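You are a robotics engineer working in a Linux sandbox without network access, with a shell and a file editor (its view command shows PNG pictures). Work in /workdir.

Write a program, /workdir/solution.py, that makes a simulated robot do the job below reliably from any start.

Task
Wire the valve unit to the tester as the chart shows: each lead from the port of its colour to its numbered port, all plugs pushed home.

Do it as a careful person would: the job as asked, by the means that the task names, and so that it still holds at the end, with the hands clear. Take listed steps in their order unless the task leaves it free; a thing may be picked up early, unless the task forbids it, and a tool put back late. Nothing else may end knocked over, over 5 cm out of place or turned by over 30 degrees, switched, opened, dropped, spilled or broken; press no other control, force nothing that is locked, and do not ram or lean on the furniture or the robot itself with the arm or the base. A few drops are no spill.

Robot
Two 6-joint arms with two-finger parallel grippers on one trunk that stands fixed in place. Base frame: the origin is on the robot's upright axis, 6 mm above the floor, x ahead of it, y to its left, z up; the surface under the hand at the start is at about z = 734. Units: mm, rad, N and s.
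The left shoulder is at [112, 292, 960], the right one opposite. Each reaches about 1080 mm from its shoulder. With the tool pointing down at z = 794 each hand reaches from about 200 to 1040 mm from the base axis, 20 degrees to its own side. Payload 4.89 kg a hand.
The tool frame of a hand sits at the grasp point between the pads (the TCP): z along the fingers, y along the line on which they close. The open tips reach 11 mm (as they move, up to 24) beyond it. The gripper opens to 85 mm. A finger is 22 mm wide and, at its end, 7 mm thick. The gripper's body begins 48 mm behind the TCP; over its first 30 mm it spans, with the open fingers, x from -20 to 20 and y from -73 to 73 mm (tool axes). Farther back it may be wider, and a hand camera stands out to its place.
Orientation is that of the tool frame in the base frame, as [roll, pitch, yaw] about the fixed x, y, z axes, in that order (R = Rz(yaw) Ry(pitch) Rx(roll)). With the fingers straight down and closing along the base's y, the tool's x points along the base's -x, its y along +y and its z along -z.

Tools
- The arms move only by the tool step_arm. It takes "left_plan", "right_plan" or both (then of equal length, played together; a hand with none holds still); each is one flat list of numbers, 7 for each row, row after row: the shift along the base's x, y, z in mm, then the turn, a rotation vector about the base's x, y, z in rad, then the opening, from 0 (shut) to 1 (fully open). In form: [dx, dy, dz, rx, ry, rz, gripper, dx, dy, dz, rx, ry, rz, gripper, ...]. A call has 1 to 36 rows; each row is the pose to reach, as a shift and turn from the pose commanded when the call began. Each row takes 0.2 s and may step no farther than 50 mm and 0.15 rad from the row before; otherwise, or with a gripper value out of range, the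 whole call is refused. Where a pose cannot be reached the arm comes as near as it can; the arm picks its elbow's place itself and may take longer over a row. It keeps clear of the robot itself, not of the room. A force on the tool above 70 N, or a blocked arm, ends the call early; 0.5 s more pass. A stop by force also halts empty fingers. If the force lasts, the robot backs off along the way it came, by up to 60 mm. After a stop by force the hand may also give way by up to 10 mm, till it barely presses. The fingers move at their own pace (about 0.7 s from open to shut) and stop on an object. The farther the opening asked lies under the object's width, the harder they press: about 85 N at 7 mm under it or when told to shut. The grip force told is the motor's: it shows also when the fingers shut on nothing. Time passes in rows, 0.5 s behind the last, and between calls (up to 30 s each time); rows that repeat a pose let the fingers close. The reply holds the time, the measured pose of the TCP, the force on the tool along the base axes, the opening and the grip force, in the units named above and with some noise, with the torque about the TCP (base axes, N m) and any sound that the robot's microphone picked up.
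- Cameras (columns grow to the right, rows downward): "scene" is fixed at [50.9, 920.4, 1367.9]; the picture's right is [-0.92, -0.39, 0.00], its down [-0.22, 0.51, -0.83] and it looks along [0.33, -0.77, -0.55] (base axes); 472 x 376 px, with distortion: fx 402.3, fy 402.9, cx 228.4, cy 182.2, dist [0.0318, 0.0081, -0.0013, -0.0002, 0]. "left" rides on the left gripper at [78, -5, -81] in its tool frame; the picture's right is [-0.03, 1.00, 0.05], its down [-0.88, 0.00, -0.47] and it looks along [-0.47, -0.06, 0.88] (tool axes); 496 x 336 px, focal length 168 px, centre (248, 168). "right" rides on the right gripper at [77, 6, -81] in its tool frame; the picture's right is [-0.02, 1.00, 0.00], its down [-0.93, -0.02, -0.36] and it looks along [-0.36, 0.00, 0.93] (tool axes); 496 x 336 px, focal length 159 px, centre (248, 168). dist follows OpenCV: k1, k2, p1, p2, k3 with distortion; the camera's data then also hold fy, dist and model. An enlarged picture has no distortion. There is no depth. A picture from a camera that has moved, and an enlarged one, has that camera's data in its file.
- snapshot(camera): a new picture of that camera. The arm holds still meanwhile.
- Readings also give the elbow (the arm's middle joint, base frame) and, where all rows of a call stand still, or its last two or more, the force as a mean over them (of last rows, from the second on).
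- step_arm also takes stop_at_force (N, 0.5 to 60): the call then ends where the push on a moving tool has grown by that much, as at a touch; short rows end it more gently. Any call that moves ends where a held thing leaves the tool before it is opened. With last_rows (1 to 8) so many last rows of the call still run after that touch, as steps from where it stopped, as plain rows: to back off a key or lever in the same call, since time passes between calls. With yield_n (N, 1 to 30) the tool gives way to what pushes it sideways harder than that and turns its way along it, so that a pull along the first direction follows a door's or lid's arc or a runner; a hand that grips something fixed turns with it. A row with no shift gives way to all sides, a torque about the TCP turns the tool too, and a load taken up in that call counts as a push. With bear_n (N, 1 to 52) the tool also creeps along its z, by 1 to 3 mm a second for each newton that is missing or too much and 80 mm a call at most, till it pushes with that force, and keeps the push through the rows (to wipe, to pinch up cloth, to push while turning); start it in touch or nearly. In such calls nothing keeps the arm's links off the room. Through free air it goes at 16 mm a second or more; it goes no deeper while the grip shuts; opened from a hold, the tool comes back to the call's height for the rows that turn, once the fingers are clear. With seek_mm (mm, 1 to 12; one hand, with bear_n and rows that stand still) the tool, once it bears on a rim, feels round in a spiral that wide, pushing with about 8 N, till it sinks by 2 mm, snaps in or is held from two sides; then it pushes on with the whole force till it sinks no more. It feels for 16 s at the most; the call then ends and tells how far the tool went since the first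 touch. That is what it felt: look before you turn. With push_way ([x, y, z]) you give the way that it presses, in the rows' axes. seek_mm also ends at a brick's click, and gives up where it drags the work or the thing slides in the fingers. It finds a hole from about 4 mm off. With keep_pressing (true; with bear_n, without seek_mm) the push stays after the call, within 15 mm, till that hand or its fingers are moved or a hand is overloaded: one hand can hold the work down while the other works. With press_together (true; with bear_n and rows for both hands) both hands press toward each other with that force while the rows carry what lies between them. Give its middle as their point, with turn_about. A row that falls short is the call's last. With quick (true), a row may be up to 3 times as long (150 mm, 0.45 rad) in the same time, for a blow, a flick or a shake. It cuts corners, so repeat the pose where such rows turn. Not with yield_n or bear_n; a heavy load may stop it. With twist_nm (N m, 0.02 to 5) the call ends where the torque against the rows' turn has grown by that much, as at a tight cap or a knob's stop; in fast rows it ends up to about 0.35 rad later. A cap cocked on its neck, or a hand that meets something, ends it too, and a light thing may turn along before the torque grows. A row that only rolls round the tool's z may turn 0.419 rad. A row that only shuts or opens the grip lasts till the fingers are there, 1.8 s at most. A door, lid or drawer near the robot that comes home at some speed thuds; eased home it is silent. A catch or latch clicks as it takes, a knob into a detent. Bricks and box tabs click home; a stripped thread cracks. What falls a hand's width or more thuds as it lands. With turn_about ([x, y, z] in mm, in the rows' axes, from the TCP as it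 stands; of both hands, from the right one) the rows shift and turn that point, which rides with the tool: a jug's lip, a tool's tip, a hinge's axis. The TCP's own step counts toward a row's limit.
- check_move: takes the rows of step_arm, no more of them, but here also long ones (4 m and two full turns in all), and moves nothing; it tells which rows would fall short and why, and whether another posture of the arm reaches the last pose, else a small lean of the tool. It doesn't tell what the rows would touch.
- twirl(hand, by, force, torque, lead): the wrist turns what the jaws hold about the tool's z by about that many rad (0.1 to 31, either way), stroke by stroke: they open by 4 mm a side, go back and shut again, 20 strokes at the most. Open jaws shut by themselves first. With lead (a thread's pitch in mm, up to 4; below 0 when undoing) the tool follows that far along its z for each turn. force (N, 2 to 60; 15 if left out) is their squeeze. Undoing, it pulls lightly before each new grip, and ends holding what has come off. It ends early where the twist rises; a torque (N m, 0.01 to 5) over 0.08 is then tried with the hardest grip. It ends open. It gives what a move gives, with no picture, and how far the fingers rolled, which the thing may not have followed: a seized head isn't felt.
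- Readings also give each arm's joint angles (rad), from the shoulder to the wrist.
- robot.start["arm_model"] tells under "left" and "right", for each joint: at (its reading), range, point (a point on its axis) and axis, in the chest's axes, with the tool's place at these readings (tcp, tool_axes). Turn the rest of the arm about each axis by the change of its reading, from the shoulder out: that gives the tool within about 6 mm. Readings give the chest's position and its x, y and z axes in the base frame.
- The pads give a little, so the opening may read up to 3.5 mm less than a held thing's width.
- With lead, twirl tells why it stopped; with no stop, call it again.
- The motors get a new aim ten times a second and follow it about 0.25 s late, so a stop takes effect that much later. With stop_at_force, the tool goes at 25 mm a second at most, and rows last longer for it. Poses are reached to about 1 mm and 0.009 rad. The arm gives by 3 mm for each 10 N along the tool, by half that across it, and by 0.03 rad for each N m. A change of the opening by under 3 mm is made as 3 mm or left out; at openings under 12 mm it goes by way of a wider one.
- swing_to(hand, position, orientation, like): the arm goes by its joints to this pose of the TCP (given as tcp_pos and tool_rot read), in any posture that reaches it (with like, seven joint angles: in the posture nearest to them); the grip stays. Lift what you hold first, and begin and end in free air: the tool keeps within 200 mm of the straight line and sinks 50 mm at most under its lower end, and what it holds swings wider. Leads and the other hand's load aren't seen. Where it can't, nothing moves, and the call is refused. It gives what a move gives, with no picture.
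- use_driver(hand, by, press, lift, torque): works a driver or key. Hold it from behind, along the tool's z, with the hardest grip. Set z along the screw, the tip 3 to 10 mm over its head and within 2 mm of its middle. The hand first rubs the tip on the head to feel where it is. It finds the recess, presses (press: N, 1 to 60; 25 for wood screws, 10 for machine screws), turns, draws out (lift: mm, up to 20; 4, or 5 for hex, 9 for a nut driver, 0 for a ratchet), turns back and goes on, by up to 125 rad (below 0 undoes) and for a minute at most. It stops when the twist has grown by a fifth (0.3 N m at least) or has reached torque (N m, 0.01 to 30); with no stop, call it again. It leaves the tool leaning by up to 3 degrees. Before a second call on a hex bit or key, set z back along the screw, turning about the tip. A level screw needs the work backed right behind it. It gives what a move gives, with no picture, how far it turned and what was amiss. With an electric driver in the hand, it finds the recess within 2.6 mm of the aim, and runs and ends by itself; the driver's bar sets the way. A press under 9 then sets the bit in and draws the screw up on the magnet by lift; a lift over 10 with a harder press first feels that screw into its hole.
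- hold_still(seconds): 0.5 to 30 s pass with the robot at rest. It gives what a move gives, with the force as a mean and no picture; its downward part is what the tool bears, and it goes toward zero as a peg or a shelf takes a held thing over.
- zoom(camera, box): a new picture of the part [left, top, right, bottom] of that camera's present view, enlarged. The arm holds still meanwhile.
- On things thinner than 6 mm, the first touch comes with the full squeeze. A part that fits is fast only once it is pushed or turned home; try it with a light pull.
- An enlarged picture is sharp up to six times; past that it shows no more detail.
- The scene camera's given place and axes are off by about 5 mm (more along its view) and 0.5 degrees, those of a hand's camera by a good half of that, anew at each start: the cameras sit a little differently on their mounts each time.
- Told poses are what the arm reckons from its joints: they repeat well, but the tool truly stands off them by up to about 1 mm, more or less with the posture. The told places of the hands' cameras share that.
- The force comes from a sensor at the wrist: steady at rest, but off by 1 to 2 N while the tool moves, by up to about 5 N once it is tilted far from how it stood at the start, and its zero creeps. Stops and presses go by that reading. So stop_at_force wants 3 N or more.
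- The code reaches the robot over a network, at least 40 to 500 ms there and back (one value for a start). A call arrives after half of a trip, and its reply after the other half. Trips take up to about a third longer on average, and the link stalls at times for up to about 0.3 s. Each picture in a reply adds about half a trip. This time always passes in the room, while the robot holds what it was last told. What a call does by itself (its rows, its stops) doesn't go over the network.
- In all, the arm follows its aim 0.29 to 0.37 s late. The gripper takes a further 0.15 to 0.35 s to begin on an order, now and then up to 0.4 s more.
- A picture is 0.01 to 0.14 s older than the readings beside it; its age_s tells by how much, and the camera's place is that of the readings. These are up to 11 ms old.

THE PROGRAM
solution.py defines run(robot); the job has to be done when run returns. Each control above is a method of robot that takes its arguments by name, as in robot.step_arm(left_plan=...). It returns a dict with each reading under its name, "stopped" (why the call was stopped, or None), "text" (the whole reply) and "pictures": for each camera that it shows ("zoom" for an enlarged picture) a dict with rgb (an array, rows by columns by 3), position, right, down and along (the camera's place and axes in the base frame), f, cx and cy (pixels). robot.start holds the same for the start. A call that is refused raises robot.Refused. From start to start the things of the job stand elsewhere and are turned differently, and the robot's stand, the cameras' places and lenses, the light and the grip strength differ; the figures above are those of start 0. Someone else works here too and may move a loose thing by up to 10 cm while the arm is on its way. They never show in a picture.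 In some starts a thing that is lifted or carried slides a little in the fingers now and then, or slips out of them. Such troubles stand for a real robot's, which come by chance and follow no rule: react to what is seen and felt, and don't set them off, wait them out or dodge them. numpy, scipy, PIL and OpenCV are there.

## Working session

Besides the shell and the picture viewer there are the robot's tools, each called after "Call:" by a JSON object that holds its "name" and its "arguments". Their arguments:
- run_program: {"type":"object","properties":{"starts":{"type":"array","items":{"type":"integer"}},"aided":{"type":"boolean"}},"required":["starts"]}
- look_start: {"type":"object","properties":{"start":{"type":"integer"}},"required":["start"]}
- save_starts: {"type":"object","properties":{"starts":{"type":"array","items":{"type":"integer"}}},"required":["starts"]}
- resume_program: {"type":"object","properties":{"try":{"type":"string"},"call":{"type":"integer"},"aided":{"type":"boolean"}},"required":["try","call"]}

Start 0 reads:
clock: 0.0
left_tcp_pos: [562.7, 481.6, 1066.8]
left_tool_rot: [3.142, 0.0, -3.142]
left_ft_force: [0.0, 0.0, 0.0]
left_ft_torque: [0.0, 0.0, 0.0]
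left_finger_gap: 85.3
left_gripper_force: 0.0
left_joint angles: [-0.389, 0.009, 0.0, 1.758, 1.766, 1.571, -0.389]
left_elbow: [65.8, 415.1, 1384.9]
right_tcp_pos: [560.2, 8.3, 1068.3]
right_tool_rot: [3.14, 0.0, 3.142]
right_ft_force: [0.0, 0.0, 0.0]
right_ft_torque: [0.0, 0.0, 0.0]
right_finger_gap: 85.3
right_gripper_force: 0.0
right_joint angles: [0.503, 0.374, 0.0, 1.312, 1.688, 1.569, 0.503]
right_elbow: [193.0, -338.9, 1355.8]
chest position: [0.2, -0.1, 959.9]
chest axes: [[1.0, 0.0, 0.0], [0.0, 1.0, 0.0], [0.0, 0.0, 1.0]]
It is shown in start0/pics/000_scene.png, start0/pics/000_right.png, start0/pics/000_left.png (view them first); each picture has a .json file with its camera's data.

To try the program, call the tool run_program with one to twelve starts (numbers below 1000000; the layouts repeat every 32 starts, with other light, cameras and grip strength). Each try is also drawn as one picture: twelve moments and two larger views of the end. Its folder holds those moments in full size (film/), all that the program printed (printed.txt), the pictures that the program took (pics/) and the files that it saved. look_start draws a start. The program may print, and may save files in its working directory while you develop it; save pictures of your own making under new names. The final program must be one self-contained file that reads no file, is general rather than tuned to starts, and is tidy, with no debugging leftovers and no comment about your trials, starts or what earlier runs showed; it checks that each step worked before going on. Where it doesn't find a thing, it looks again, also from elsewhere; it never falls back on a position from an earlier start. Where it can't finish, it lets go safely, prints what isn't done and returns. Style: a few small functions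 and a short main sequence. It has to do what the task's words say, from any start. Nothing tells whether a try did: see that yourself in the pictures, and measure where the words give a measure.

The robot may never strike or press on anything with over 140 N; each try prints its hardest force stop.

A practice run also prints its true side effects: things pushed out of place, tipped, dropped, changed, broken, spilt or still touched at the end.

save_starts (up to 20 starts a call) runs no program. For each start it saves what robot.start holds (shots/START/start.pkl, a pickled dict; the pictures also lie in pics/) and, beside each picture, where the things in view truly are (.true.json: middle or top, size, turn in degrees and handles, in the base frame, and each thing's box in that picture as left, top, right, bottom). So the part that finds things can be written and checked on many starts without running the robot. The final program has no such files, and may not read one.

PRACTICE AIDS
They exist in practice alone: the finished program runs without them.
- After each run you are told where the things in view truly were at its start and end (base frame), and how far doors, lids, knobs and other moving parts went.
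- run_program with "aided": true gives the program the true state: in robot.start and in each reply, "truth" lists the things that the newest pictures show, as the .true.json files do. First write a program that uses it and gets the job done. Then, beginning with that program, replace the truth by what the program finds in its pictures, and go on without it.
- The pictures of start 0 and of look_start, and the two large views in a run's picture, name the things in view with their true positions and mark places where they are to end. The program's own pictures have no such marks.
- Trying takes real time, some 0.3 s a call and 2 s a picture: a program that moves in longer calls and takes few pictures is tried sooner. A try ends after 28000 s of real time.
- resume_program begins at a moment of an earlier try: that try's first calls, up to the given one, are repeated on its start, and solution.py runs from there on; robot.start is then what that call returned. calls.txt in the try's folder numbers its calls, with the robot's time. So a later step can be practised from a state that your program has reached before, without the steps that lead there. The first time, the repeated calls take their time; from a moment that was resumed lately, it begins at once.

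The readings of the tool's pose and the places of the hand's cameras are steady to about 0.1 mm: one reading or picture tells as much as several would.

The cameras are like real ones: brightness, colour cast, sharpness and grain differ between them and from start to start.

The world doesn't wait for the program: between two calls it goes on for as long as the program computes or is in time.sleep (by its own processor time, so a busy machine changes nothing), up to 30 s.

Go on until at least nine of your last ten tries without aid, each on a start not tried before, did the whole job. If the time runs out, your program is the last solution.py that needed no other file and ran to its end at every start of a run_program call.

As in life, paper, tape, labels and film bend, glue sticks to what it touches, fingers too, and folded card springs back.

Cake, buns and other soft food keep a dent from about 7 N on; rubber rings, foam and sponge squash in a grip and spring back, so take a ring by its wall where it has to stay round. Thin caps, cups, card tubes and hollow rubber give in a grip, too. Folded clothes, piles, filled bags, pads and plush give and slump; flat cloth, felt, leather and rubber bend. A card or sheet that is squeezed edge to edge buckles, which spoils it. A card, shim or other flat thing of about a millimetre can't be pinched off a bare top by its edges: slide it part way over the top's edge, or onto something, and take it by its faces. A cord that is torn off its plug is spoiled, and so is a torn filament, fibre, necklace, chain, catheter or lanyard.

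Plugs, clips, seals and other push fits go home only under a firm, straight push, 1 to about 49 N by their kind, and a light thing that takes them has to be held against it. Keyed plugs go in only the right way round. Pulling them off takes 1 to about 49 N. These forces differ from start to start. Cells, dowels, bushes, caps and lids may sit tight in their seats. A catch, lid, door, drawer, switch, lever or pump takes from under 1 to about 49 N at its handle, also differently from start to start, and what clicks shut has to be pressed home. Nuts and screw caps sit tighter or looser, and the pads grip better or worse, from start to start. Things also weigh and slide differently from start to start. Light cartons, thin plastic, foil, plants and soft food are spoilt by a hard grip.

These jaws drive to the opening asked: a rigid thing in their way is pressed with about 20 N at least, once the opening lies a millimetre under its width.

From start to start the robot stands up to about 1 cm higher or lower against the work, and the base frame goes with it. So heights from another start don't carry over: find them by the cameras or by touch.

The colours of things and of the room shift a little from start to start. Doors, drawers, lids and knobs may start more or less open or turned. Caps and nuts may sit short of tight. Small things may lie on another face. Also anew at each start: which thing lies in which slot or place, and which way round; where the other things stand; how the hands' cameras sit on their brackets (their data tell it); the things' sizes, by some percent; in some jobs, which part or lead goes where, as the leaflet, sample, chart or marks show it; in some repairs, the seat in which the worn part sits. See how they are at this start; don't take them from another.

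View /workdir/start0/pics/000_scene.png

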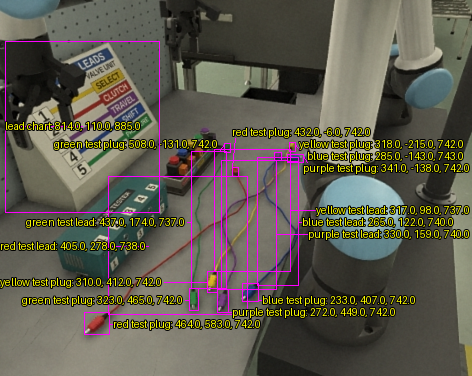

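View /workdir/start0/pics/000_right.png

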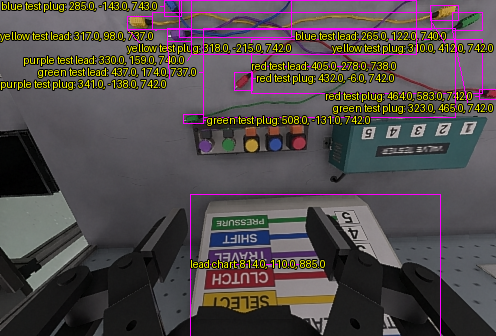

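View /workdir/start0/pics/000_left.png

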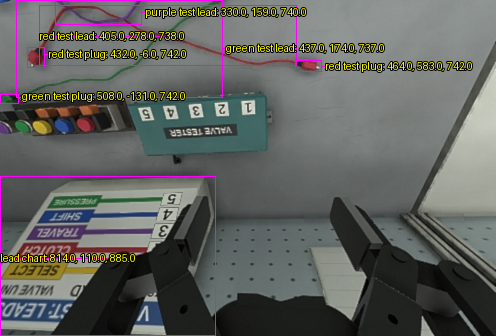

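```bash
cd /workdir; find . -type f | head -50; cat start0/pics/*.json; nproc; python3 -c "import cv2, scipy, numpy; print(cv2.__version__, scipy.__version__, numpy.__version__)"; pip list 2>/dev/null
```

```text
./start0/pics/000_scene.png
./start0/pics/000_left.json
./start0/pics/000_left.png
./start0/pics/000_scene.json
./start0/pics/000_right.png
./start0/pics/000_right.json
{"position": [486.0, 476.2, 1148.9], "right": [0.0287, 0.9984, -0.0485], "down": [0.8831, -0.0026, 0.4692], "along": [0.4683, -0.0563, -0.8818], "f": 168.1, "cx": 248.0, "cy": 168.0, "age_s": 0.026}{"position": [484.2, 13.9, 1149.9], "right": [0.017, 0.9998, 0.0057], "down": [0.9344, -0.0179, 0.3557], "along": [0.3558, -0.0008, -0.9345], "f": 159.4, "cx": 248.0, "cy": 168.0, "age_s": 0.044}{"position": [50.9, 920.4, 1367.9], "right": [-0.9198, -0.3923, 0.0], "down": [-0.217, 0.5089, -0.833], "along": [0.3268, -0.7662, -0.5533], "f": 402.3, "cx": 228.4, "cy": 182.2, "fy": 402.9, "dist": [0.0318, 0.0081, -0.0013, -0.0002, 0], "model": "radial", "age_s": 0.059}2
4.12.0 1.16.1 2.3.5
```

Call:
{"name": "save_starts", "arguments": {"starts": [0,1,2,3,4,5,6,7,8,9,10,11]}}

```text
shots/0: start.pkl, pics/000_scene.true.json, pics/000_right.true.json, pics/000_left.true.json
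shots/1: start.pkl, pics/000_scene.true.json, pics/000_right.true.json, pics/000_left.true.json
shots/2: start.pkl, pics/000_scene.true.json, pics/000_right.true.json, pics/000_left.true.json
shots/3: start.pkl, pics/000_scene.true.json, pics/000_right.true.json, pics/000_left.true.json
shots/4: start.pkl, pics/000_scene.true.json, pics/000_right.true.json, pics/000_left.true.json
shots/5: start.pkl, pics/000_scene.true.json, pics/000_right.true.json, pics/000_left.true.json
shots/6: start.pkl, pics/000_scene.true.json, pics/000_right.true.json, pics/000_left.true.json
shots/7: start.pkl, pics/000_scene.true.json, pics/000_right.true.json, pics/000_left.true.json
shots/8: start.pkl, pics/000_scene.true.json, pics/000_right.true.json, pics/000_left.true.json
shots/9: start.pkl, pics/000_scene.true.json, pics/000_right.true.json, pics/000_left.true.json
shots/10: start.pkl, pics/000_scene.true.json, pics/000_right.true.json, pics/000_left.true.json
shots/11: start.pkl, pics/000_scene.true.json, pics/000_right.true.json, pics/000_left.true.json
```

Call:
{"name": "look_start", "arguments": {"start": 1}}

```text
clock: 0.0
left_tcp_pos: [576.8, 249.3, 1063.8]
left_tool_rot: [3.141, 0.0, -3.141]
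left_ft_force: [0.0, 0.0, 0.0]
left_ft_torque: [0.0, 0.0, 0.0]
left_finger_gap: 85.1
left_gripper_force: 0.1
left_joint angles: [0.07, 0.101, 0.0, 1.667, 1.768, 1.571, 0.07]
left_elbow: [103.1, 410.0, 1382.9]
right_tcp_pos: [658.8, -281.2, 1035.1]
right_tool_rot: [3.142, 0.0, -3.14]
right_ft_force: [0.0, 0.0, 0.0]
right_ft_torque: [0.0, 0.0, 0.0]
right_finger_gap: 85.1
right_gripper_force: 0.1
right_joint angles: [0.007, 0.283, 0.0, 1.522, 1.805, 1.571, 0.007]
right_elbow: [178.0, -412.0, 1367.9]
chest position: [-0.0, -0.0, 959.9]
chest axes: [[1.0, 0.0002, 0.0], [-0.0002, 1.0, 0.0], [0.0, 0.0, 1.0]]
pictures: runs/002_start1/pics/000_scene.png, runs/002_start1/pics/000_right.png, runs/002_start1/pics/000_left.png
```

```bash
cd /workdir; cat shots/0/pics/000_scene.true.json; echo; cat shots/0/pics/000_right.true.json; echo; ls shots/0/pics; python3 -c "
import pickle
d=pickle.load(open('shots/0/start.pkl','rb'))
for k,v in d.items():
    if k!='pictures': print(k,v)
for k,v in d['pictures'].items():
    print(k,{a:b for a,b in v.items() if a!='rgb'})
"
```

```text
{"time_s": 0.0, "things": [{"name": "red test lead", "centre": [405.0, 278.0, 738.0], "corners": [[375.0, 66.0, 737.0], [414.0, 18.0, 742.0], [458.0, 554.0, 742.0], [458.0, 554.0, 742.0]], "top_z": 742.0, "box": [108, 176, 247, 314]}, {"name": "red test plug", "centre": [464.0, 583.0, 742.0], "size": [15.0, 15.0, 40.0], "yaw": -67.0, "tilt": 90, "foot_top_z": [734.0, 749.0], "box": [84, 312, 109, 334]}, {"name": "red test plug", "centre": [432.0, -6.0, 742.0], "size": [15.0, 15.0, 40.0], "yaw": -111.0, "tilt": 90, "foot_top_z": [734.0, 749.0], "box": [232, 167, 238, 176]}, {"name": "blue test lead", "centre": [265.0, 122.0, 740.0], "corners": [[226.0, 379.0, 742.0], [308.0, -125.0, 745.0], [333.0, -103.0, 744.0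], [226.0, 379.0, 742.0]], "top_z": 745.0, "box": [257, 157, 298, 285]}, {"name": "blue test plug", "centre": [233.0, 407.0, 742.0], "size": [15.0, 15.0, 40.0], "yaw": -23.0, "tilt": 90, "foot_top_z": [734.0, 749.0], "box": [242, 283, 258, 301]}, {"name": "blue test plug", "centre": [285.0, -143.0, 743.0], "size": [15.0, 15.0, 40.0], "yaw": -142.0, "tilt": 86, "foot_top_z": [734.0, 751.0], "box": [287, 154, 303, 162]}, {"name": "yellow test lead", "centre": [317.0, 98.0, 737.0], "corners": [[318.0, -186.0, 742.0], [318.0, -186.0, 742.0], [316.0, 383.0, 742.0], [316.0, 383.0, 742.0]], "top_z": 742.0, "box": [214, 149, 290, 271]}, {"name": "yellow test plug", "centre": [310.0, 412.0, 742.0], "size": [15.0, 15.0, 40.0], "yaw": -126.0, "tilt": 90, "foot_top_z": [734.0, 749.0], "box": [207, 271, 217, 292]}, {"name": "yellow test plug", "centre": [318.0, -215.0, 742.0], "size": [15.0, 15.0, 40.0], "yaw": -24.0, "tilt": 90, "foot_top_z": [734.0, 749.0], "box": [289, 142, 295, 151]}, {"name": "green test lead", "centre": [437.0, 174.0, 737.0], "corners": [[337.0, 439.0, 742.0], [502.0, -102.0, 742.0], [502.0, -102.0, 742.0], [337.0, 439.0, 742.0]], "top_z": 742.0, "box": [191, 151, 226, 288]}, {"name": "green test plug", "centre": [323.0, 465.0, 742.0], "size": [15.0, 15.0, 40.0], "yaw": -98.0, "tilt": 90, "foot_top_z": [734.0, 749.0], "box": [189, 288, 198, 310]}, {"name": "green test plug", "centre": [508.0, -131.0, 742.0], "size": [15.0, 15.0, 40.0], "yaw": -19.0, "tilt": 90, "foot_top_z": [734.0, 749.0], "box": [224, 143, 230, 152]}, {"name": "purple test lead", "centre": [330.0, 159.0, 740.0], "corners": [[277.0, 419.0, 742.0], [338.0, -108.0, 742.0], [338.0, -108.0, 742.0], [277.0, 419.0, 742.0]], "top_z": 742.0, "box": [221, 160, 276, 289]}, {"name": "purple test plug", "centre":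 [272.0, 449.0, 742.0], "size": [15.0, 15.0, 40.0], "yaw": -118.0, "tilt": 90, "foot_top_z": [734.0, 749.0], "box": [217, 289, 228, 312]}, {"name": "purple test plug", "centre": [341.0, -138.0, 742.0], "size": [15.0, 15.0, 40.0], "yaw": 24.0, "tilt": 90, "foot_top_z": [734.0, 749.0], "box": [274, 152, 281, 160]}, {"name": "lead chart", "centre": [814.0, 110.0, 885.0], "size": [431.0, 154.0, 300.0], "yaw": -87.0, "tilt": 0, "foot_top_z": [734.0, 1035.0], "box": [5, 41, 159, 212]}]}
{"time_s": 0.0, "things": [{"name": "red test lead", "centre": [405.0, 278.0, 738.0], "corners": [[375.0, 66.0, 737.0], [414.0, 18.0, 742.0], [458.0, 554.0, 742.0], [458.0, 554.0, 742.0]], "top_z": 742.0, "box": [251, 39, 482, 93]}, {"name": "red test plug", "centre": [464.0, 583.0, 742.0], "size": [15.0, 15.0, 40.0], "yaw": -67.0, "tilt": 90, "foot_top_z": [734.0, 749.0], "box": [479, 89, 496, 99]}, {"name": "red test plug", "centre": [432.0, -6.0, 742.0], "size": [15.0, 15.0, 40.0], "yaw": -111.0, "tilt": 90, "foot_top_z": [734.0, 749.0], "box": [234, 72, 252, 90]}, {"name": "blue test lead", "centre": [265.0, 122.0, 740.0], "corners": [[226.0, 379.0, 742.0], [308.0, -125.0, 745.0], [333.0, -103.0, 744.0], [226.0, 379.0, 742.0]], "top_z": 745.0, "box": [179, 0, 291, 37]}, {"name": "blue test plug", "centre": [233.0, 407.0, 742.0], "size": [15.0, 15.0, 40.0], "yaw": -23.0, "tilt": 90, "foot_top_z": [734.0, 749.0]}, {"name": "blue test plug", "centre": [285.0, -143.0, 743.0], "size": [15.0, 15.0, 40.0], "yaw": -142.0, "tilt": 86, "foot_top_z": [734.0, 751.0], "box": [164, 0, 181, 16]}, {"name": "yellow test lead", "centre": [317.0, 98.0, 737.0], "corners": [[318.0, -186.0, 742.0], [318.0, -186.0, 742.0], [316.0, 383.0, 742.0], [316.0, 383.0, 742.0]], "top_z": 742.0, "box": [152, 12, 431, 29]},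 {"name": "yellow test plug", "centre": [310.0, 412.0, 742.0], "size": [15.0, 15.0, 40.0], "yaw": -126.0, "tilt": 90, "foot_top_z": [734.0, 749.0], "box": [430, 5, 458, 20]}, {"name": "yellow test plug", "centre": [318.0, -215.0, 742.0], "size": [15.0, 15.0, 40.0], "yaw": -24.0, "tilt": 90, "foot_top_z": [734.0, 749.0], "box": [127, 16, 152, 29]}, {"name": "green test lead", "centre": [437.0, 174.0, 737.0], "corners": [[337.0, 439.0, 742.0], [502.0, -102.0, 742.0], [502.0, -102.0, 742.0], [337.0, 439.0, 742.0]], "top_z": 742.0, "box": [203, 28, 455, 117]}, {"name": "green test plug", "centre": [323.0, 465.0, 742.0], "size": [15.0, 15.0, 40.0], "yaw": -98.0, "tilt": 90, "foot_top_z": [734.0, 749.0], "box": [452, 12, 482, 30]}, {"name": "green test plug", "centre": [508.0, -131.0, 742.0], "size": [15.0, 15.0, 40.0], "yaw": -19.0, "tilt": 90, "foot_top_z": [734.0, 749.0], "box": [183, 114, 203, 123]}, {"name": "purple test lead", "centre": [330.0, 159.0, 740.0], "corners": [[277.0, 419.0, 742.0], [338.0, -108.0, 742.0], [338.0, -108.0, 742.0], [277.0, 419.0, 742.0]], "top_z": 742.0, "box": [191, 0, 416, 54]}, {"name": "purple test plug", "centre": [272.0, 449.0, 742.0], "size": [15.0, 15.0, 40.0], "yaw": -118.0, "tilt": 90, "foot_top_z": [734.0, 749.0]}, {"name": "purple test plug", "centre": [341.0, -138.0, 742.0], "size": [15.0, 15.0, 40.0], "yaw": 24.0, "tilt": 90, "foot_top_z": [734.0, 749.0], "box": [167, 28, 191, 41]}, {"name": "lead chart", "centre": [814.0, 110.0, 885.0], "size": [431.0, 154.0, 300.0], "yaw": -87.0, "tilt": 0, "foot_top_z": [734.0, 1035.0], "box": [190, 194, 440, 336]}]}
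000_left.json
000_left.png
000_left.true.json
000_right.json
000_right.png
000_right.true.json
000_scene.json
000_scene.png
000_scene.true.json
stopped None
text clock: 0.0
left_tcp_pos: [562.7, 481.6, 1066.8]
left_tool_rot: [3.142, 0.0, -3.142]
left_ft_force: [0.0, 0.0, 0.0]
left_ft_torque: [0.0, 0.0, 0.0]
left_finger_gap: 85.3
left_gripper_force: 0.0
left_joint angles: [-0.389, 0.009, 0.0, 1.758, 1.766, 1.571, -0.389]
left_elbow: [65.8, 415.1, 1384.9]
right_tcp_pos: [560.2, 8.3, 1068.3]
right_tool_rot: [3.14, 0.0, 3.142]
right_ft_force: [0.0, 0.0, 0.0]
right_ft_torque: [0.0, 0.0, 0.0]
right_finger_gap: 85.3
right_gripper_force: 0.0
right_joint angles: [0.503, 0.374, 0.0, 1.312, 1.688, 1.569, 0.503]
right_elbow: [193.0, -338.9, 1355.8]
chest position: [0.2, -0.1, 959.9]
chest axes: [[1.0, 0.0, 0.0], [0.0, 1.0, 0.0], [0.0, 0.0, 1.0]]
clock 0.0
left_tcp_pos [562.7, 481.6, 1066.8]
left_tool_rot [3.142, 0.0, -3.142]
left_ft_force [0.0, 0.0, 0.0]
left_ft_torque [0.0, 0.0, 0.0]
left_finger_gap 85.3
left_gripper_force 0.0
left_joint angles [-0.389, 0.009, 0.0, 1.758, 1.766, 1.571, -0.389]
left_elbow [65.8, 415.1, 1384.9]
right_tcp_pos [560.2, 8.3, 1068.3]
right_tool_rot [3.14, 0.0, 3.142]
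right_ft_force [0.0, 0.0, 0.0]
right_ft_torque [0.0, 0.0, 0.0]
right_finger_gap 85.3
right_gripper_force 0.0
right_joint angles [0.503, 0.374, 0.0, 1.312, 1.688, 1.569, 0.503]
right_elbow [193.0, -338.9, 1355.8]
chest position [0.2, -0.1, 959.9]
chest axes [[1.0, 0.0, 0.0], [0.0, 1.0, 0.0], [0.0, 0.0, 1.0]]
arm_model {'left': {'at': [-0.38956, 0.0082, 0.0, 1.75755, 1.7661, 1.5708, -0.38938], 'range': [[-2.96706, 2.96706], [-1.65806, 1.95477], [0.0, 0.0], [0.03491, 2.86234], [-1.15192, 4.76475], [-2.96706, 2.96706], [-3.05433, 3.05433]], 'point': [[60.0, 420.0, 0.0], [112.4, 292.3, 0.0], [112.4, 292.3, 0.0], [65.9, 414.9, 425.0], [421.7, 560.9, 349.0], [469.9, 443.4, 349.0], [562.4, 481.4, 249.1]], 'axis': [[0.0, 0.0, -1.0], [-0.3798, 0.9251, 0.0], [0.0, 0.0, 0.0], [-0.3798, 0.9251, 0.0], [0.3798, -0.9251, 0.0], [0.9251, 0.3798, 0.0004], [-0.0003, -0.0001, 1.0]], 'slides': [False, False, False, False, False, False, False], 'tcp': [562.5, 481.5, 107.0], 'tool_axes': [[-1.0, -0.0002, -0.0003], [-0.0002, 1.0, 0.0001], [0.0003, 0.0001, -1.0]]}, 'right': {'at': [0.50265, 0.3735, 0.0, 1.31336, 1.68843, 1.56957, 0.50335], 'range': [[-2.96706, 2.96706], [-1.65806, 1.95477], [0.0, 0.0], [0.03491, 2.86234], [-1.15192, 4.76475], [-2.96706, 2.96706], [-3.05433, 3.05433]], 'point': [[60.0, -420.0, 0.0], [-6.5, -299.1, 0.0], [-6.5, -299.1, 0.0], [192.5, -339.1, 395.7], [533.7, -151.5, 350.3], [472.5, -40.2, 350.3], [560.2, 8.1, 250.4]], 'axis': [[0.0, 0.0, 1.0], [-0.4818, 0.8763, 0.0], [0.0, 0.0, 0.0], [-0.4818, 0.8763, 0.0], [0.4818, -0.8763, 0.0], [-0.8763, -0.4818, -0.0014], [0.0006, 0.0018, -1.0]], 'slides': [False, False, False, False, False, False, False], 'tcp': [560.3, 8.4, 108.4], 'tool_axes': [[-1.0, 0.0006, -0.0006], [0.0006, 1.0, 0.0018], [0.0006, 0.0018, -1.0]]}}
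scene {'position': array([  50.9,  920.4, 1367.9]), 'right': array([-0.9198, -0.3923,  0.    ]), 'down': array([-0.217 ,  0.5089, -0.833 ]), 'along': array([ 0.3268, -0.7662, -0.5533]), 'f': 402.3, 'cx': 228.4, 'cy': 182.2, 'fy': 402.9, 'dist': array([ 0.0318,  0.0081, -0.0013, -0.0002,  0.    ]), 'model': 'radial', 'age_s': 0.059}
right {'position': array([ 484.2,   13.9, 1149.9]), 'right': array([0.017 , 0.9998, 0.0057]), 'down': array([ 0.9344, -0.0179,  0.3557]), 'along': array([ 3.558e-01, -8.000e-04, -9.345e-01]), 'f': 159.4, 'cx': 248.0, 'cy': 168.0, 'age_s': 0.044}
left {'position': array([ 486. ,  476.2, 1148.9]), 'right': array([ 0.0287,  0.9984, -0.0485]), 'down': array([ 0.8831, -0.0026,  0.4692]), 'along': array([ 0.4683, -0.0563, -0.8818]), 'f': 168.1, 'cx': 248.0, 'cy': 168.0, 'age_s': 0.026}
```

```bash
cd /workdir; mkdir -p v; cat > mont.py <<'E'
import sys,cv2,numpy as np
def mont(files,out,cols=3,s=1.0):
    ims=[cv2.imread(f) if isinstance(f,str) else f for f in files]
    ims=[cv2.resize(i,None,fx=s,fy=s,interpolation=cv2.INTER_CUBIC if s>1 else cv2.INTER_AREA) for i in ims]
    h=max(i.shape[0] for i in ims);w=max(i.shape[1] for i in ims)
    rows=(len(ims)+cols-1)//cols
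    M=np.zeros((rows*h,cols*w,3),np.uint8)
    for k,i in enumerate(ims):
        M[k//cols*h:k//cols*h+i.shape[0],k%cols*w:k%cols*w+i.shape[1]]=i
    cv2.imwrite(out,M)
if __name__=='__main__':
    mont(sys.argv[4:],sys.argv[1],int(sys.argv[2]),float(sys.argv[3]))
E
python3 mont.py v/a.png 4 1 shots/{0,1,2,3,4,5,6,7,8,9,10,11}/pics/000_scene.png; python3 mont.py v/b.png 2 2 shots/0/pics/000_{scene,left,right}.png
```

```text
(no output)
```

View /workdir/v/a.png

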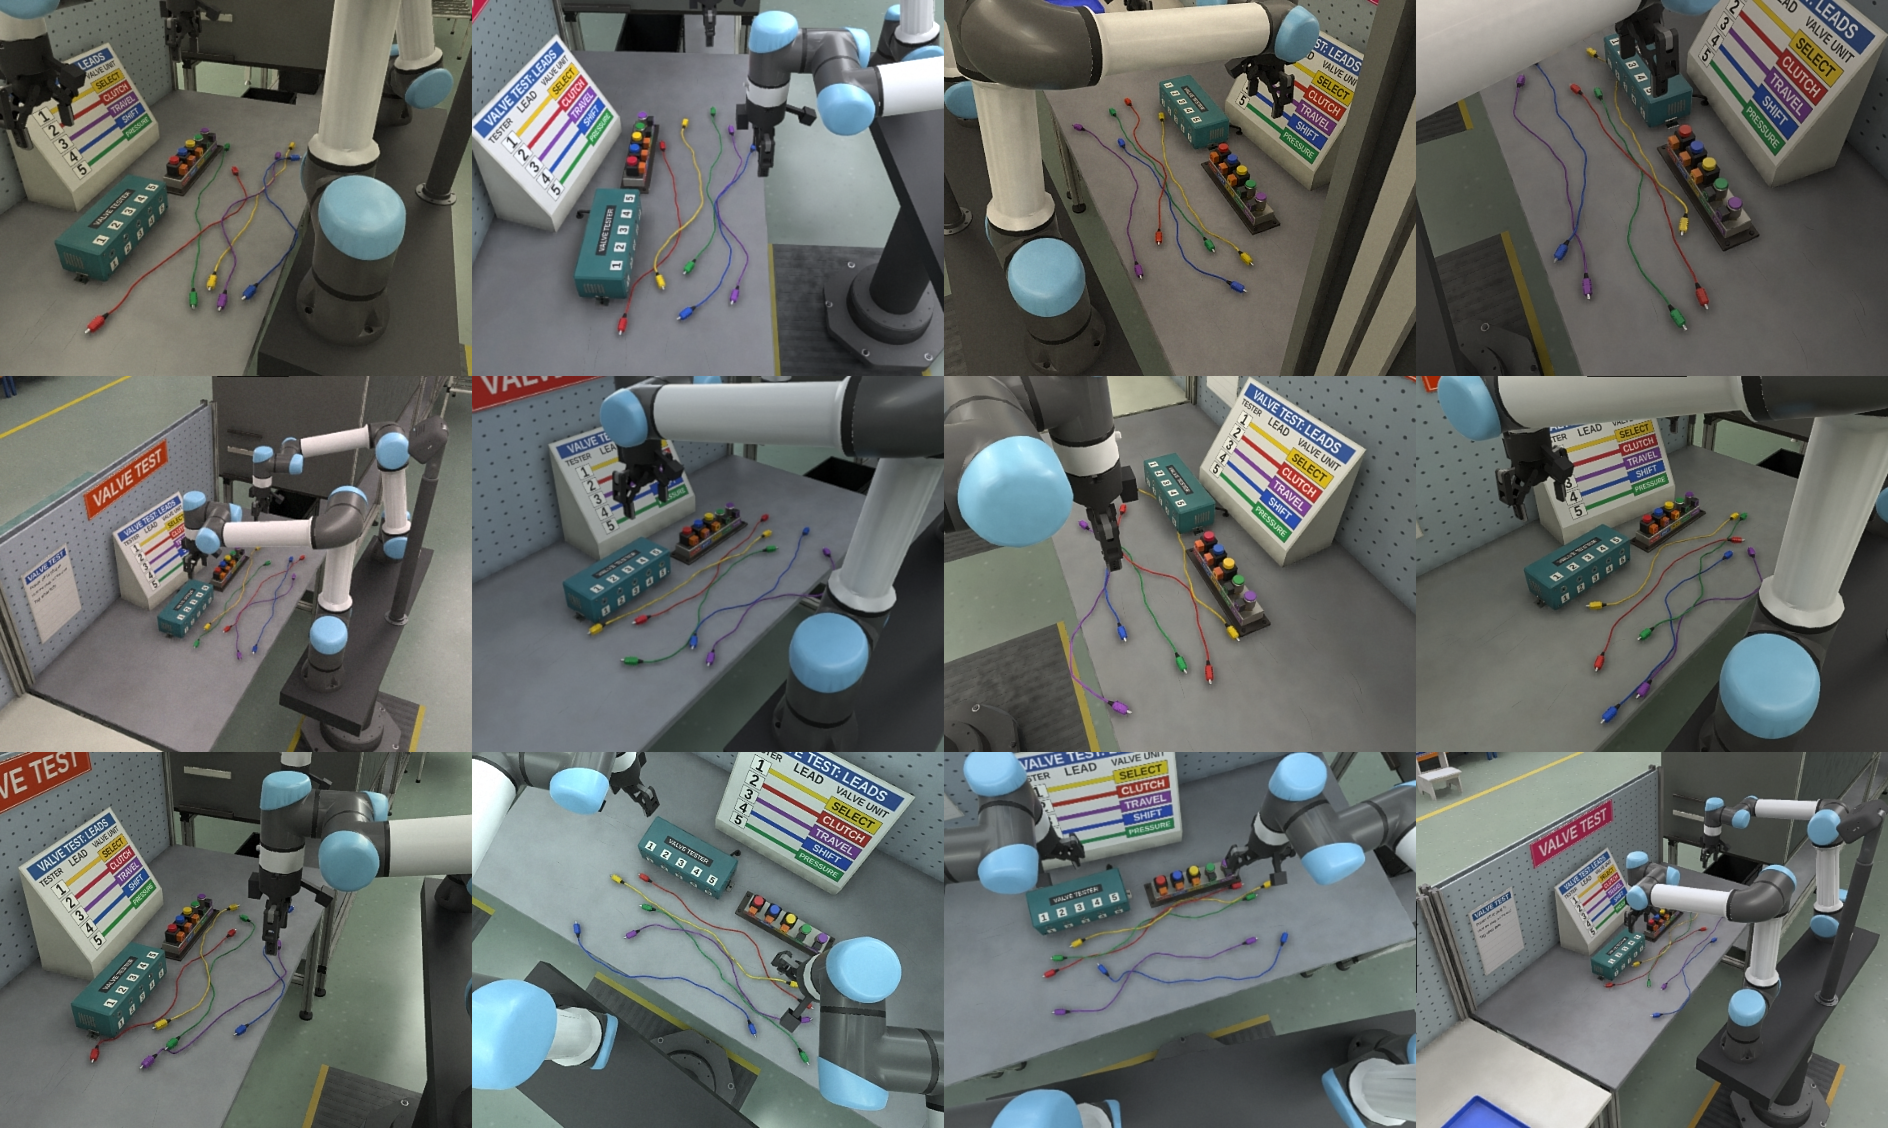

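View /workdir/v/b.png

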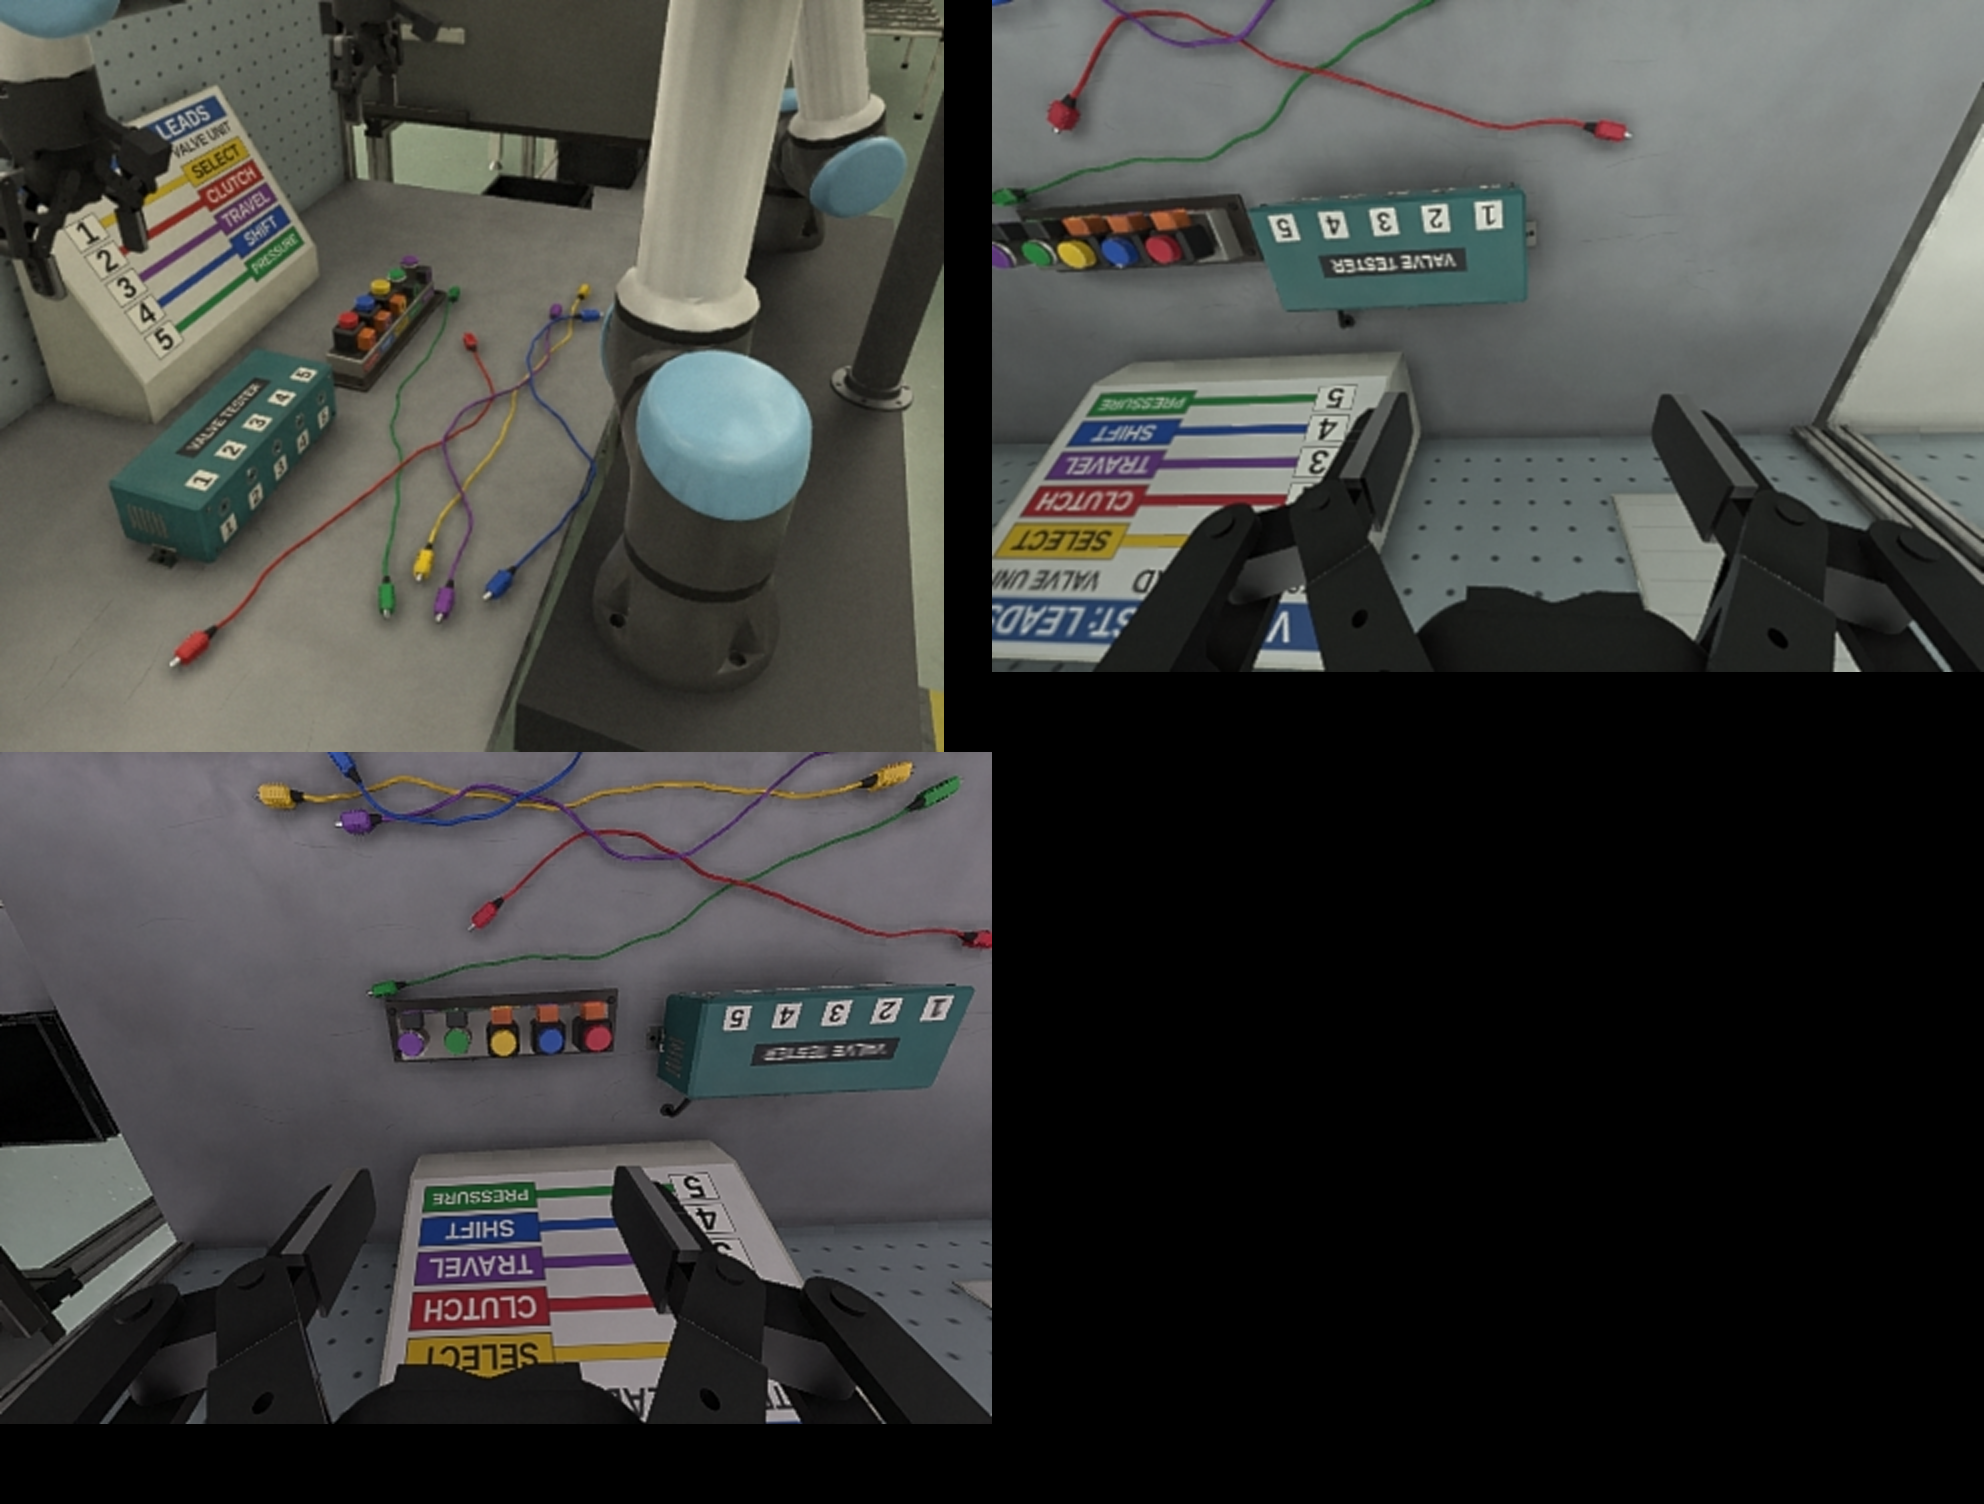

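```bash
cd /workdir; cat > solution.py <<'E'
import numpy as np, pickle
from scipy.spatial.transform import Rotation as Rot
DOWN=np.diag([-1.,1,-1])
def run(robot):
    st=dict(robot.start)
    def move(h,p,R,g=1):
        p0=np.array(st[h+'_tcp_pos']);R0=Rot.from_euler('xyz',st[h+'_tool_rot']).as_matrix()
        d=np.array(p)-p0; rv=Rot.from_matrix(R@R0.T).as_rotvec()
        n=int(max(np.linalg.norm(d)/40,np.linalg.norm(rv)/0.12))+1
        rows=[]
        for i in range(1,n+1): rows+=list(d*i/n)+list(rv*i/n)+[g]
        r=robot.step_arm(**{h+'_plan':[float(x) for x in rows]})
        st.update(r); print(r['text'], list(r['pictures']), list(r))
    pics=[]
    def snap(c,box=None):
        r=robot.snapshot(camera=c) if box is None else robot.zoom(camera=c,box=box)
        p=list(r['pictures'].values())[0]; pics.append(p)
        print(r['text'], list(r), p['rgb'].shape,{a:b for a,b in p.items() if a!='rgb'})
    T=Rot.from_euler('y',-0.6).as_matrix()@DOWN
    move('right',[450,20,830],T)
    move('left',[450,360,850],T)
    snap('right');snap('left')
    snap('right',[124,84,372,252]);snap('left',[100,84,348,252])
    snap('right',[207,140,290,196]);snap('left',[207,140,290,196])
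    snap('right',[0,0,496,336]); snap('right',[0,0,496,100]);snap('right',[100,100,200,200])
    pickle.dump(pics,open('pics.pkl','wb'))
E
```

```text
(no output)
```

Call:
{"name": "run_program", "arguments": {"starts": [0], "aided": true}}

```text
start 0: the program ran to its end; ended at 10 s after 11 calls; force stops 0; side effects: none; picture: runs/003_start0/film.png
truly, at the start (base frame, mm): red test lead middle [405.0, 278.0, 738.0]; red test plug middle [464.0, 583.0, 742.0], turned -67.0 degrees; red test plug middle [432.0, -6.0, 742.0], turned -111.0 degrees; blue test lead middle [265.0, 122.0, 740.0]; blue test plug middle [233.0, 407.0, 742.0], turned -23.0 degrees; blue test plug middle [285.0, -143.0, 743.0], turned -142.0 degrees; yellow test lead middle [317.0, 98.0, 737.0]; yellow test plug middle [310.0, 412.0, 742.0], turned -126.0 degrees; yellow test plug middle [318.0, -215.0, 742.0], turned -24.0 degrees; green test lead middle [437.0, 174.0, 737.0]; green test plug middle [323.0, 465.0, 742.0], turned -98.0 degrees; green test plug middle [508.0, -131.0, 742.0], turned -19.0 degrees; purple test lead middle [330.0, 159.0, 740.0]; purple test plug middle [272.0, 449.0, 742.0], turned -118.0 degrees; purple test plug middle [341.0, -138.0, 742.0], turned 24.0 degrees; lead chart middle [814.0, 110.0, 885.0], turned -87.0 degrees
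truly, at the end (base frame, mm): red test lead middle [405.0, 278.0, 738.0]; red test plug middle [464.0, 583.0, 742.0], turned -67.0 degrees; red test plug middle [432.0, -6.0, 742.0], turned -111.0 degrees; blue test lead middle [265.0, 122.0, 740.0]; blue test plug middle [233.0, 407.0, 742.0], turned -23.0 degrees; yellow test lead middle [317.0, 98.0, 737.0]; yellow test plug middle [310.0, 412.0, 742.0], turned -126.0 degrees; green test lead middle [437.0, 174.0, 737.0]; green test plug middle [323.0, 465.0, 742.0], turned -98.0 degrees; green test plug middle [508.0, -131.0, 742.0], turned -19.0 degrees; purple test lead middle [330.0, 159.0, 740.0]; purple test plug middle [272.0, 449.0, 742.0], turned -118.0 degrees; lead chart middle [814.0, 110.0, 885.0], turned -87.0 degrees
([341.5,  25.8, 854.2]), 'right': array([0.014 , 0.9999, 0.0101]), 'down': array([ 0.571 , -0.0163,  0.8208]), 'along': array([ 0.8208, -0.0056, -0.5711]), 'f': 318.9, 'cx': 248.0, 'cy': 168.0, 'age_s': 0.042}
2.00 times; it has an f, cx and cy of its own ['stopped', 'text', '2.00 times; it has an f, cx and cy of its own', 'truth', 'pictures'] (336, 496, 3) {'position': array([344.9, 358. , 883.6]), 'right': array([ 0.0477,  0.9985, -0.0254]), 'down': array([ 4.841e-01, -8.000e-04,  8.750e-01]), 'along': array([ 0.8737, -0.0541, -0.4834]), 'f': 336.2, 'cx': 296.0, 'cy': 168.0, 'age_s': 0.029}
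5.98 times; it has an f, cx and cy of its own ['stopped', 'text', '5.98 times; it has an f, cx and cy of its own', 'truth', 'pictures'] (336, 496, 3) {'position': array([341.5,  25.8, 854.2]), 'right': array([0.014 , 0.9999, 0.0101]), 'down': array([ 0.571 , -0.0162,  0.8208]), 'along': array([ 0.8208, -0.0056, -0.5711]), 'f': 952.8, 'cx': 245.0, 'cy': 168.0, 'age_s': 0.032}
5.98 times; it has an f, cx and cy of its own ['stopped', 'text', '5.98 times; it has an f, cx and cy of its own', 'truth', 'pictures'] (336, 496, 3) {'position': array([344.9, 358. , 883.6]), 'right': array([ 0.0477,  0.9985, -0.0254]), 'down': array([ 4.84e-01, -8.00e-04,  8.75e-01]), 'along': array([ 0.8737, -0.0541, -0.4834]), 'f': 1004.4, 'cx': 245.0, 'cy': 168.0, 'age_s': 0.029}
1.00 times; it has an f, cx and cy of its own ['stopped', 'text', '1.00 times; it has an f, cx and cy of its own', 'truth', 'pictures'] (336, 496, 3) {'position': array([341.5,  25.8, 854.2]), 'right': array([0.014 , 0.9999, 0.0101]), 'down': array([ 0.571 , -0.0163,  0.8208]), 'along': array([ 0.8208, -0.0056, -0.5711]), 'f': 159.4, 'cx': 248.0, 'cy': 168.0, 'age_s': 0.021}
1.00 times; it has an f, cx and cy of its own ['stopped', 'text', '1.00 times; it has an f, cx and cy of its own', 'truth', 'pictures'] (336, 496, 3) {'position': array([341.5,  25.8, 854.2]), 'right': array([0.014 , 0.9999, 0.0101]), 'down': array([ 0.571 , -0.0163,  0.8208]), 'along': array([ 0.8208, -0.0056, -0.5711]), 'f': 159.4, 'cx': 248.0, 'cy': 168.0, 'age_s': 0.026}
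3.36 times; it has an f, cx and cy of its own ['stopped', 'text', '3.36 times; it has an f, cx and cy of its own', 'truth', 'pictures'] (336, 496, 3) {'position': array([341.5,  25.8, 854.2]), 'right': array([0.014 , 0.9999, 0.0101]), 'down': array([ 0.571 , -0.0163,  0.8208]), 'along': array([ 0.8208, -0.0056, -0.5711]), 'f': 535.7, 'cx': 577.3, 'cy': 228.5, 'age_s': 0.045}
```

```bash
cd /workdir; ls runs/003_start0 runs/003_start0/pics; head -c 2500 runs/003_start0/printed.txt; cat runs/003_start0/calls.txt | cut -c1-200
```

```text
runs/003_start0:
calls.txt
film
film.png
pics
pics.pkl
printed.txt
solution.py

runs/003_start0/pics:
000_left.json
000_left.png
000_right.json
000_right.png
000_scene.json
000_scene.png
003_right.json
003_right.png
005_left.json
005_left.png
006_zoom.json
006_zoom.png
007_zoom.json
007_zoom.png
008_zoom.json
008_zoom.png
009_zoom.json
009_zoom.png
010_zoom.json
010_zoom.png
011_zoom.json
011_zoom.png
012_zoom.json
012_zoom.png
clock: 2.3
left_tcp_pos: [562.7, 481.6, 1066.8]
left_tool_rot: [3.142, 0.0, -3.142]
left_ft_force: [0.1, 0.5, -0.4]
left_ft_torque: [-0.06, 0.03, 0.01]
left_finger_gap: 85.3
left_gripper_force: 0.0
left_joint angles: [-0.389, 0.009, 0.0, 1.758, 1.766, 1.571, -0.389]
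left_elbow: [65.8, 415.1, 1384.9]
right_tcp_pos: [450.3, 20.0, 830.7]
right_tool_rot: [-3.138, 0.6, 3.142]
right_ft_force: [-1.3, 2.0, -0.9]
right_ft_torque: [-0.23, -0.24, -0.18]
right_finger_gap: 85.3
right_gripper_force: 0.0
right_joint angles: [0.782, 0.517, 0.0, 2.117, 3.086, 1.983, 0.688]
right_elbow: [204.0, -267.0, 1328.9]
right joints allow a turn about the tool's z of: [2.269, -3.665]
chest position: [0.2, -0.1, 959.9]
chest axes: [[1.0, 0.0, 0.0], [0.0, 1.0, 0.0], [0.0, 0.0, 1.0]] [] ['stopped', 'text', 'clock', 'left_tcp_pos', 'left_tool_rot', 'left_ft_force', 'left_ft_torque', 'left_finger_gap', 'left_gripper_force', 'left_joint angles', 'left_elbow', 'right_tcp_pos', 'right_tool_rot', 'right_ft_force', 'right_ft_torque', 'right_finger_gap', 'right_gripper_force', 'right_joint angles', 'right_elbow', "right joints allow a turn about the tool's z of", 'chest position', 'chest axes', 'truth', 'pictures']
clock: 4.7
left_tcp_pos: [453.1, 363.2, 856.9]
left_tool_rot: [3.141, 0.577, -3.138]
left_ft_force: [1.8, -1.2, 0.1]
left_ft_torque: [0.17, 0.25, 0.05]
left_finger_gap: 85.3
left_gripper_force: 0.1
left_joint angles: [-0.309, 0.087, 0.0, 2.772, 3.417, 1.407, -0.258]
left_elbow: [97.0, 425.2, 1382.9]
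left hand out of reach, approached as far as the arm can: row 7 (row 7: the arm would meet the robot's body; short by 9.0 mm and 0.017 rad)
right_tcp_pos: [450.3, 20.2, 829.7]
right_tool_rot: [-3.138, 0.6, 3.142]
right_ft_force: [-1.2, 2.1, -1.0]
right_ft_torque: [-0.23, -0.24, -0.19]
right_finger_gap: 85.3
right_gripper_force: 0.1
right_joint angles: [0.782, 0.518, 0.0, 2.117, 3.086, 1.983, 0.688]
right_elbow: [204.0, -267.0, 1328.9]
left joints allow a turn about the tool's z of: [2.793, -3.316]
chest position: [0.2, -0.1, 959.9]
chest axes: [[1.0, 0.0, 0.0], [0.0, 1.0, -0.0001], [0.0, 0.0001, 1.0]] [] ['stopped', 'text', 'clock', 'left_tcp_pos', 'left_tool_rot', 'left_ft_force', 'left_ft_torque', 'left_finger_gap', 'left_gripper_force', 'left_joint angles', 'left_elbow', 'left hand out of reach, approached as far as the arm can', 'right_tcp_pos', 'right_tool_rot', 'right_ft_force', 'right_ft_torque', 'right_finger_gap', 'right_gripper_force', 'right_joint angles', 'right_elbow', "left 1 2.3 s step_arm
2 4.7 s step_arm
3 5.1 s snapshot
4 5.7 s snapshot
5 6.4 s zoom
6 7.0 s zoom
7 7.6 s zoom
8 8.2 s zoom
9 8.7 s zoom
10 9.4 s zoom
11 10.0 s zoom
```

```bash
cd /workdir; p=runs/003_start0/pics; python3 mont.py v/a.png 2 1.5 $p/003_right.png $p/005_left.png $p/00{6,7,8,9}_zoom.png
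```

```text
(no output)
```

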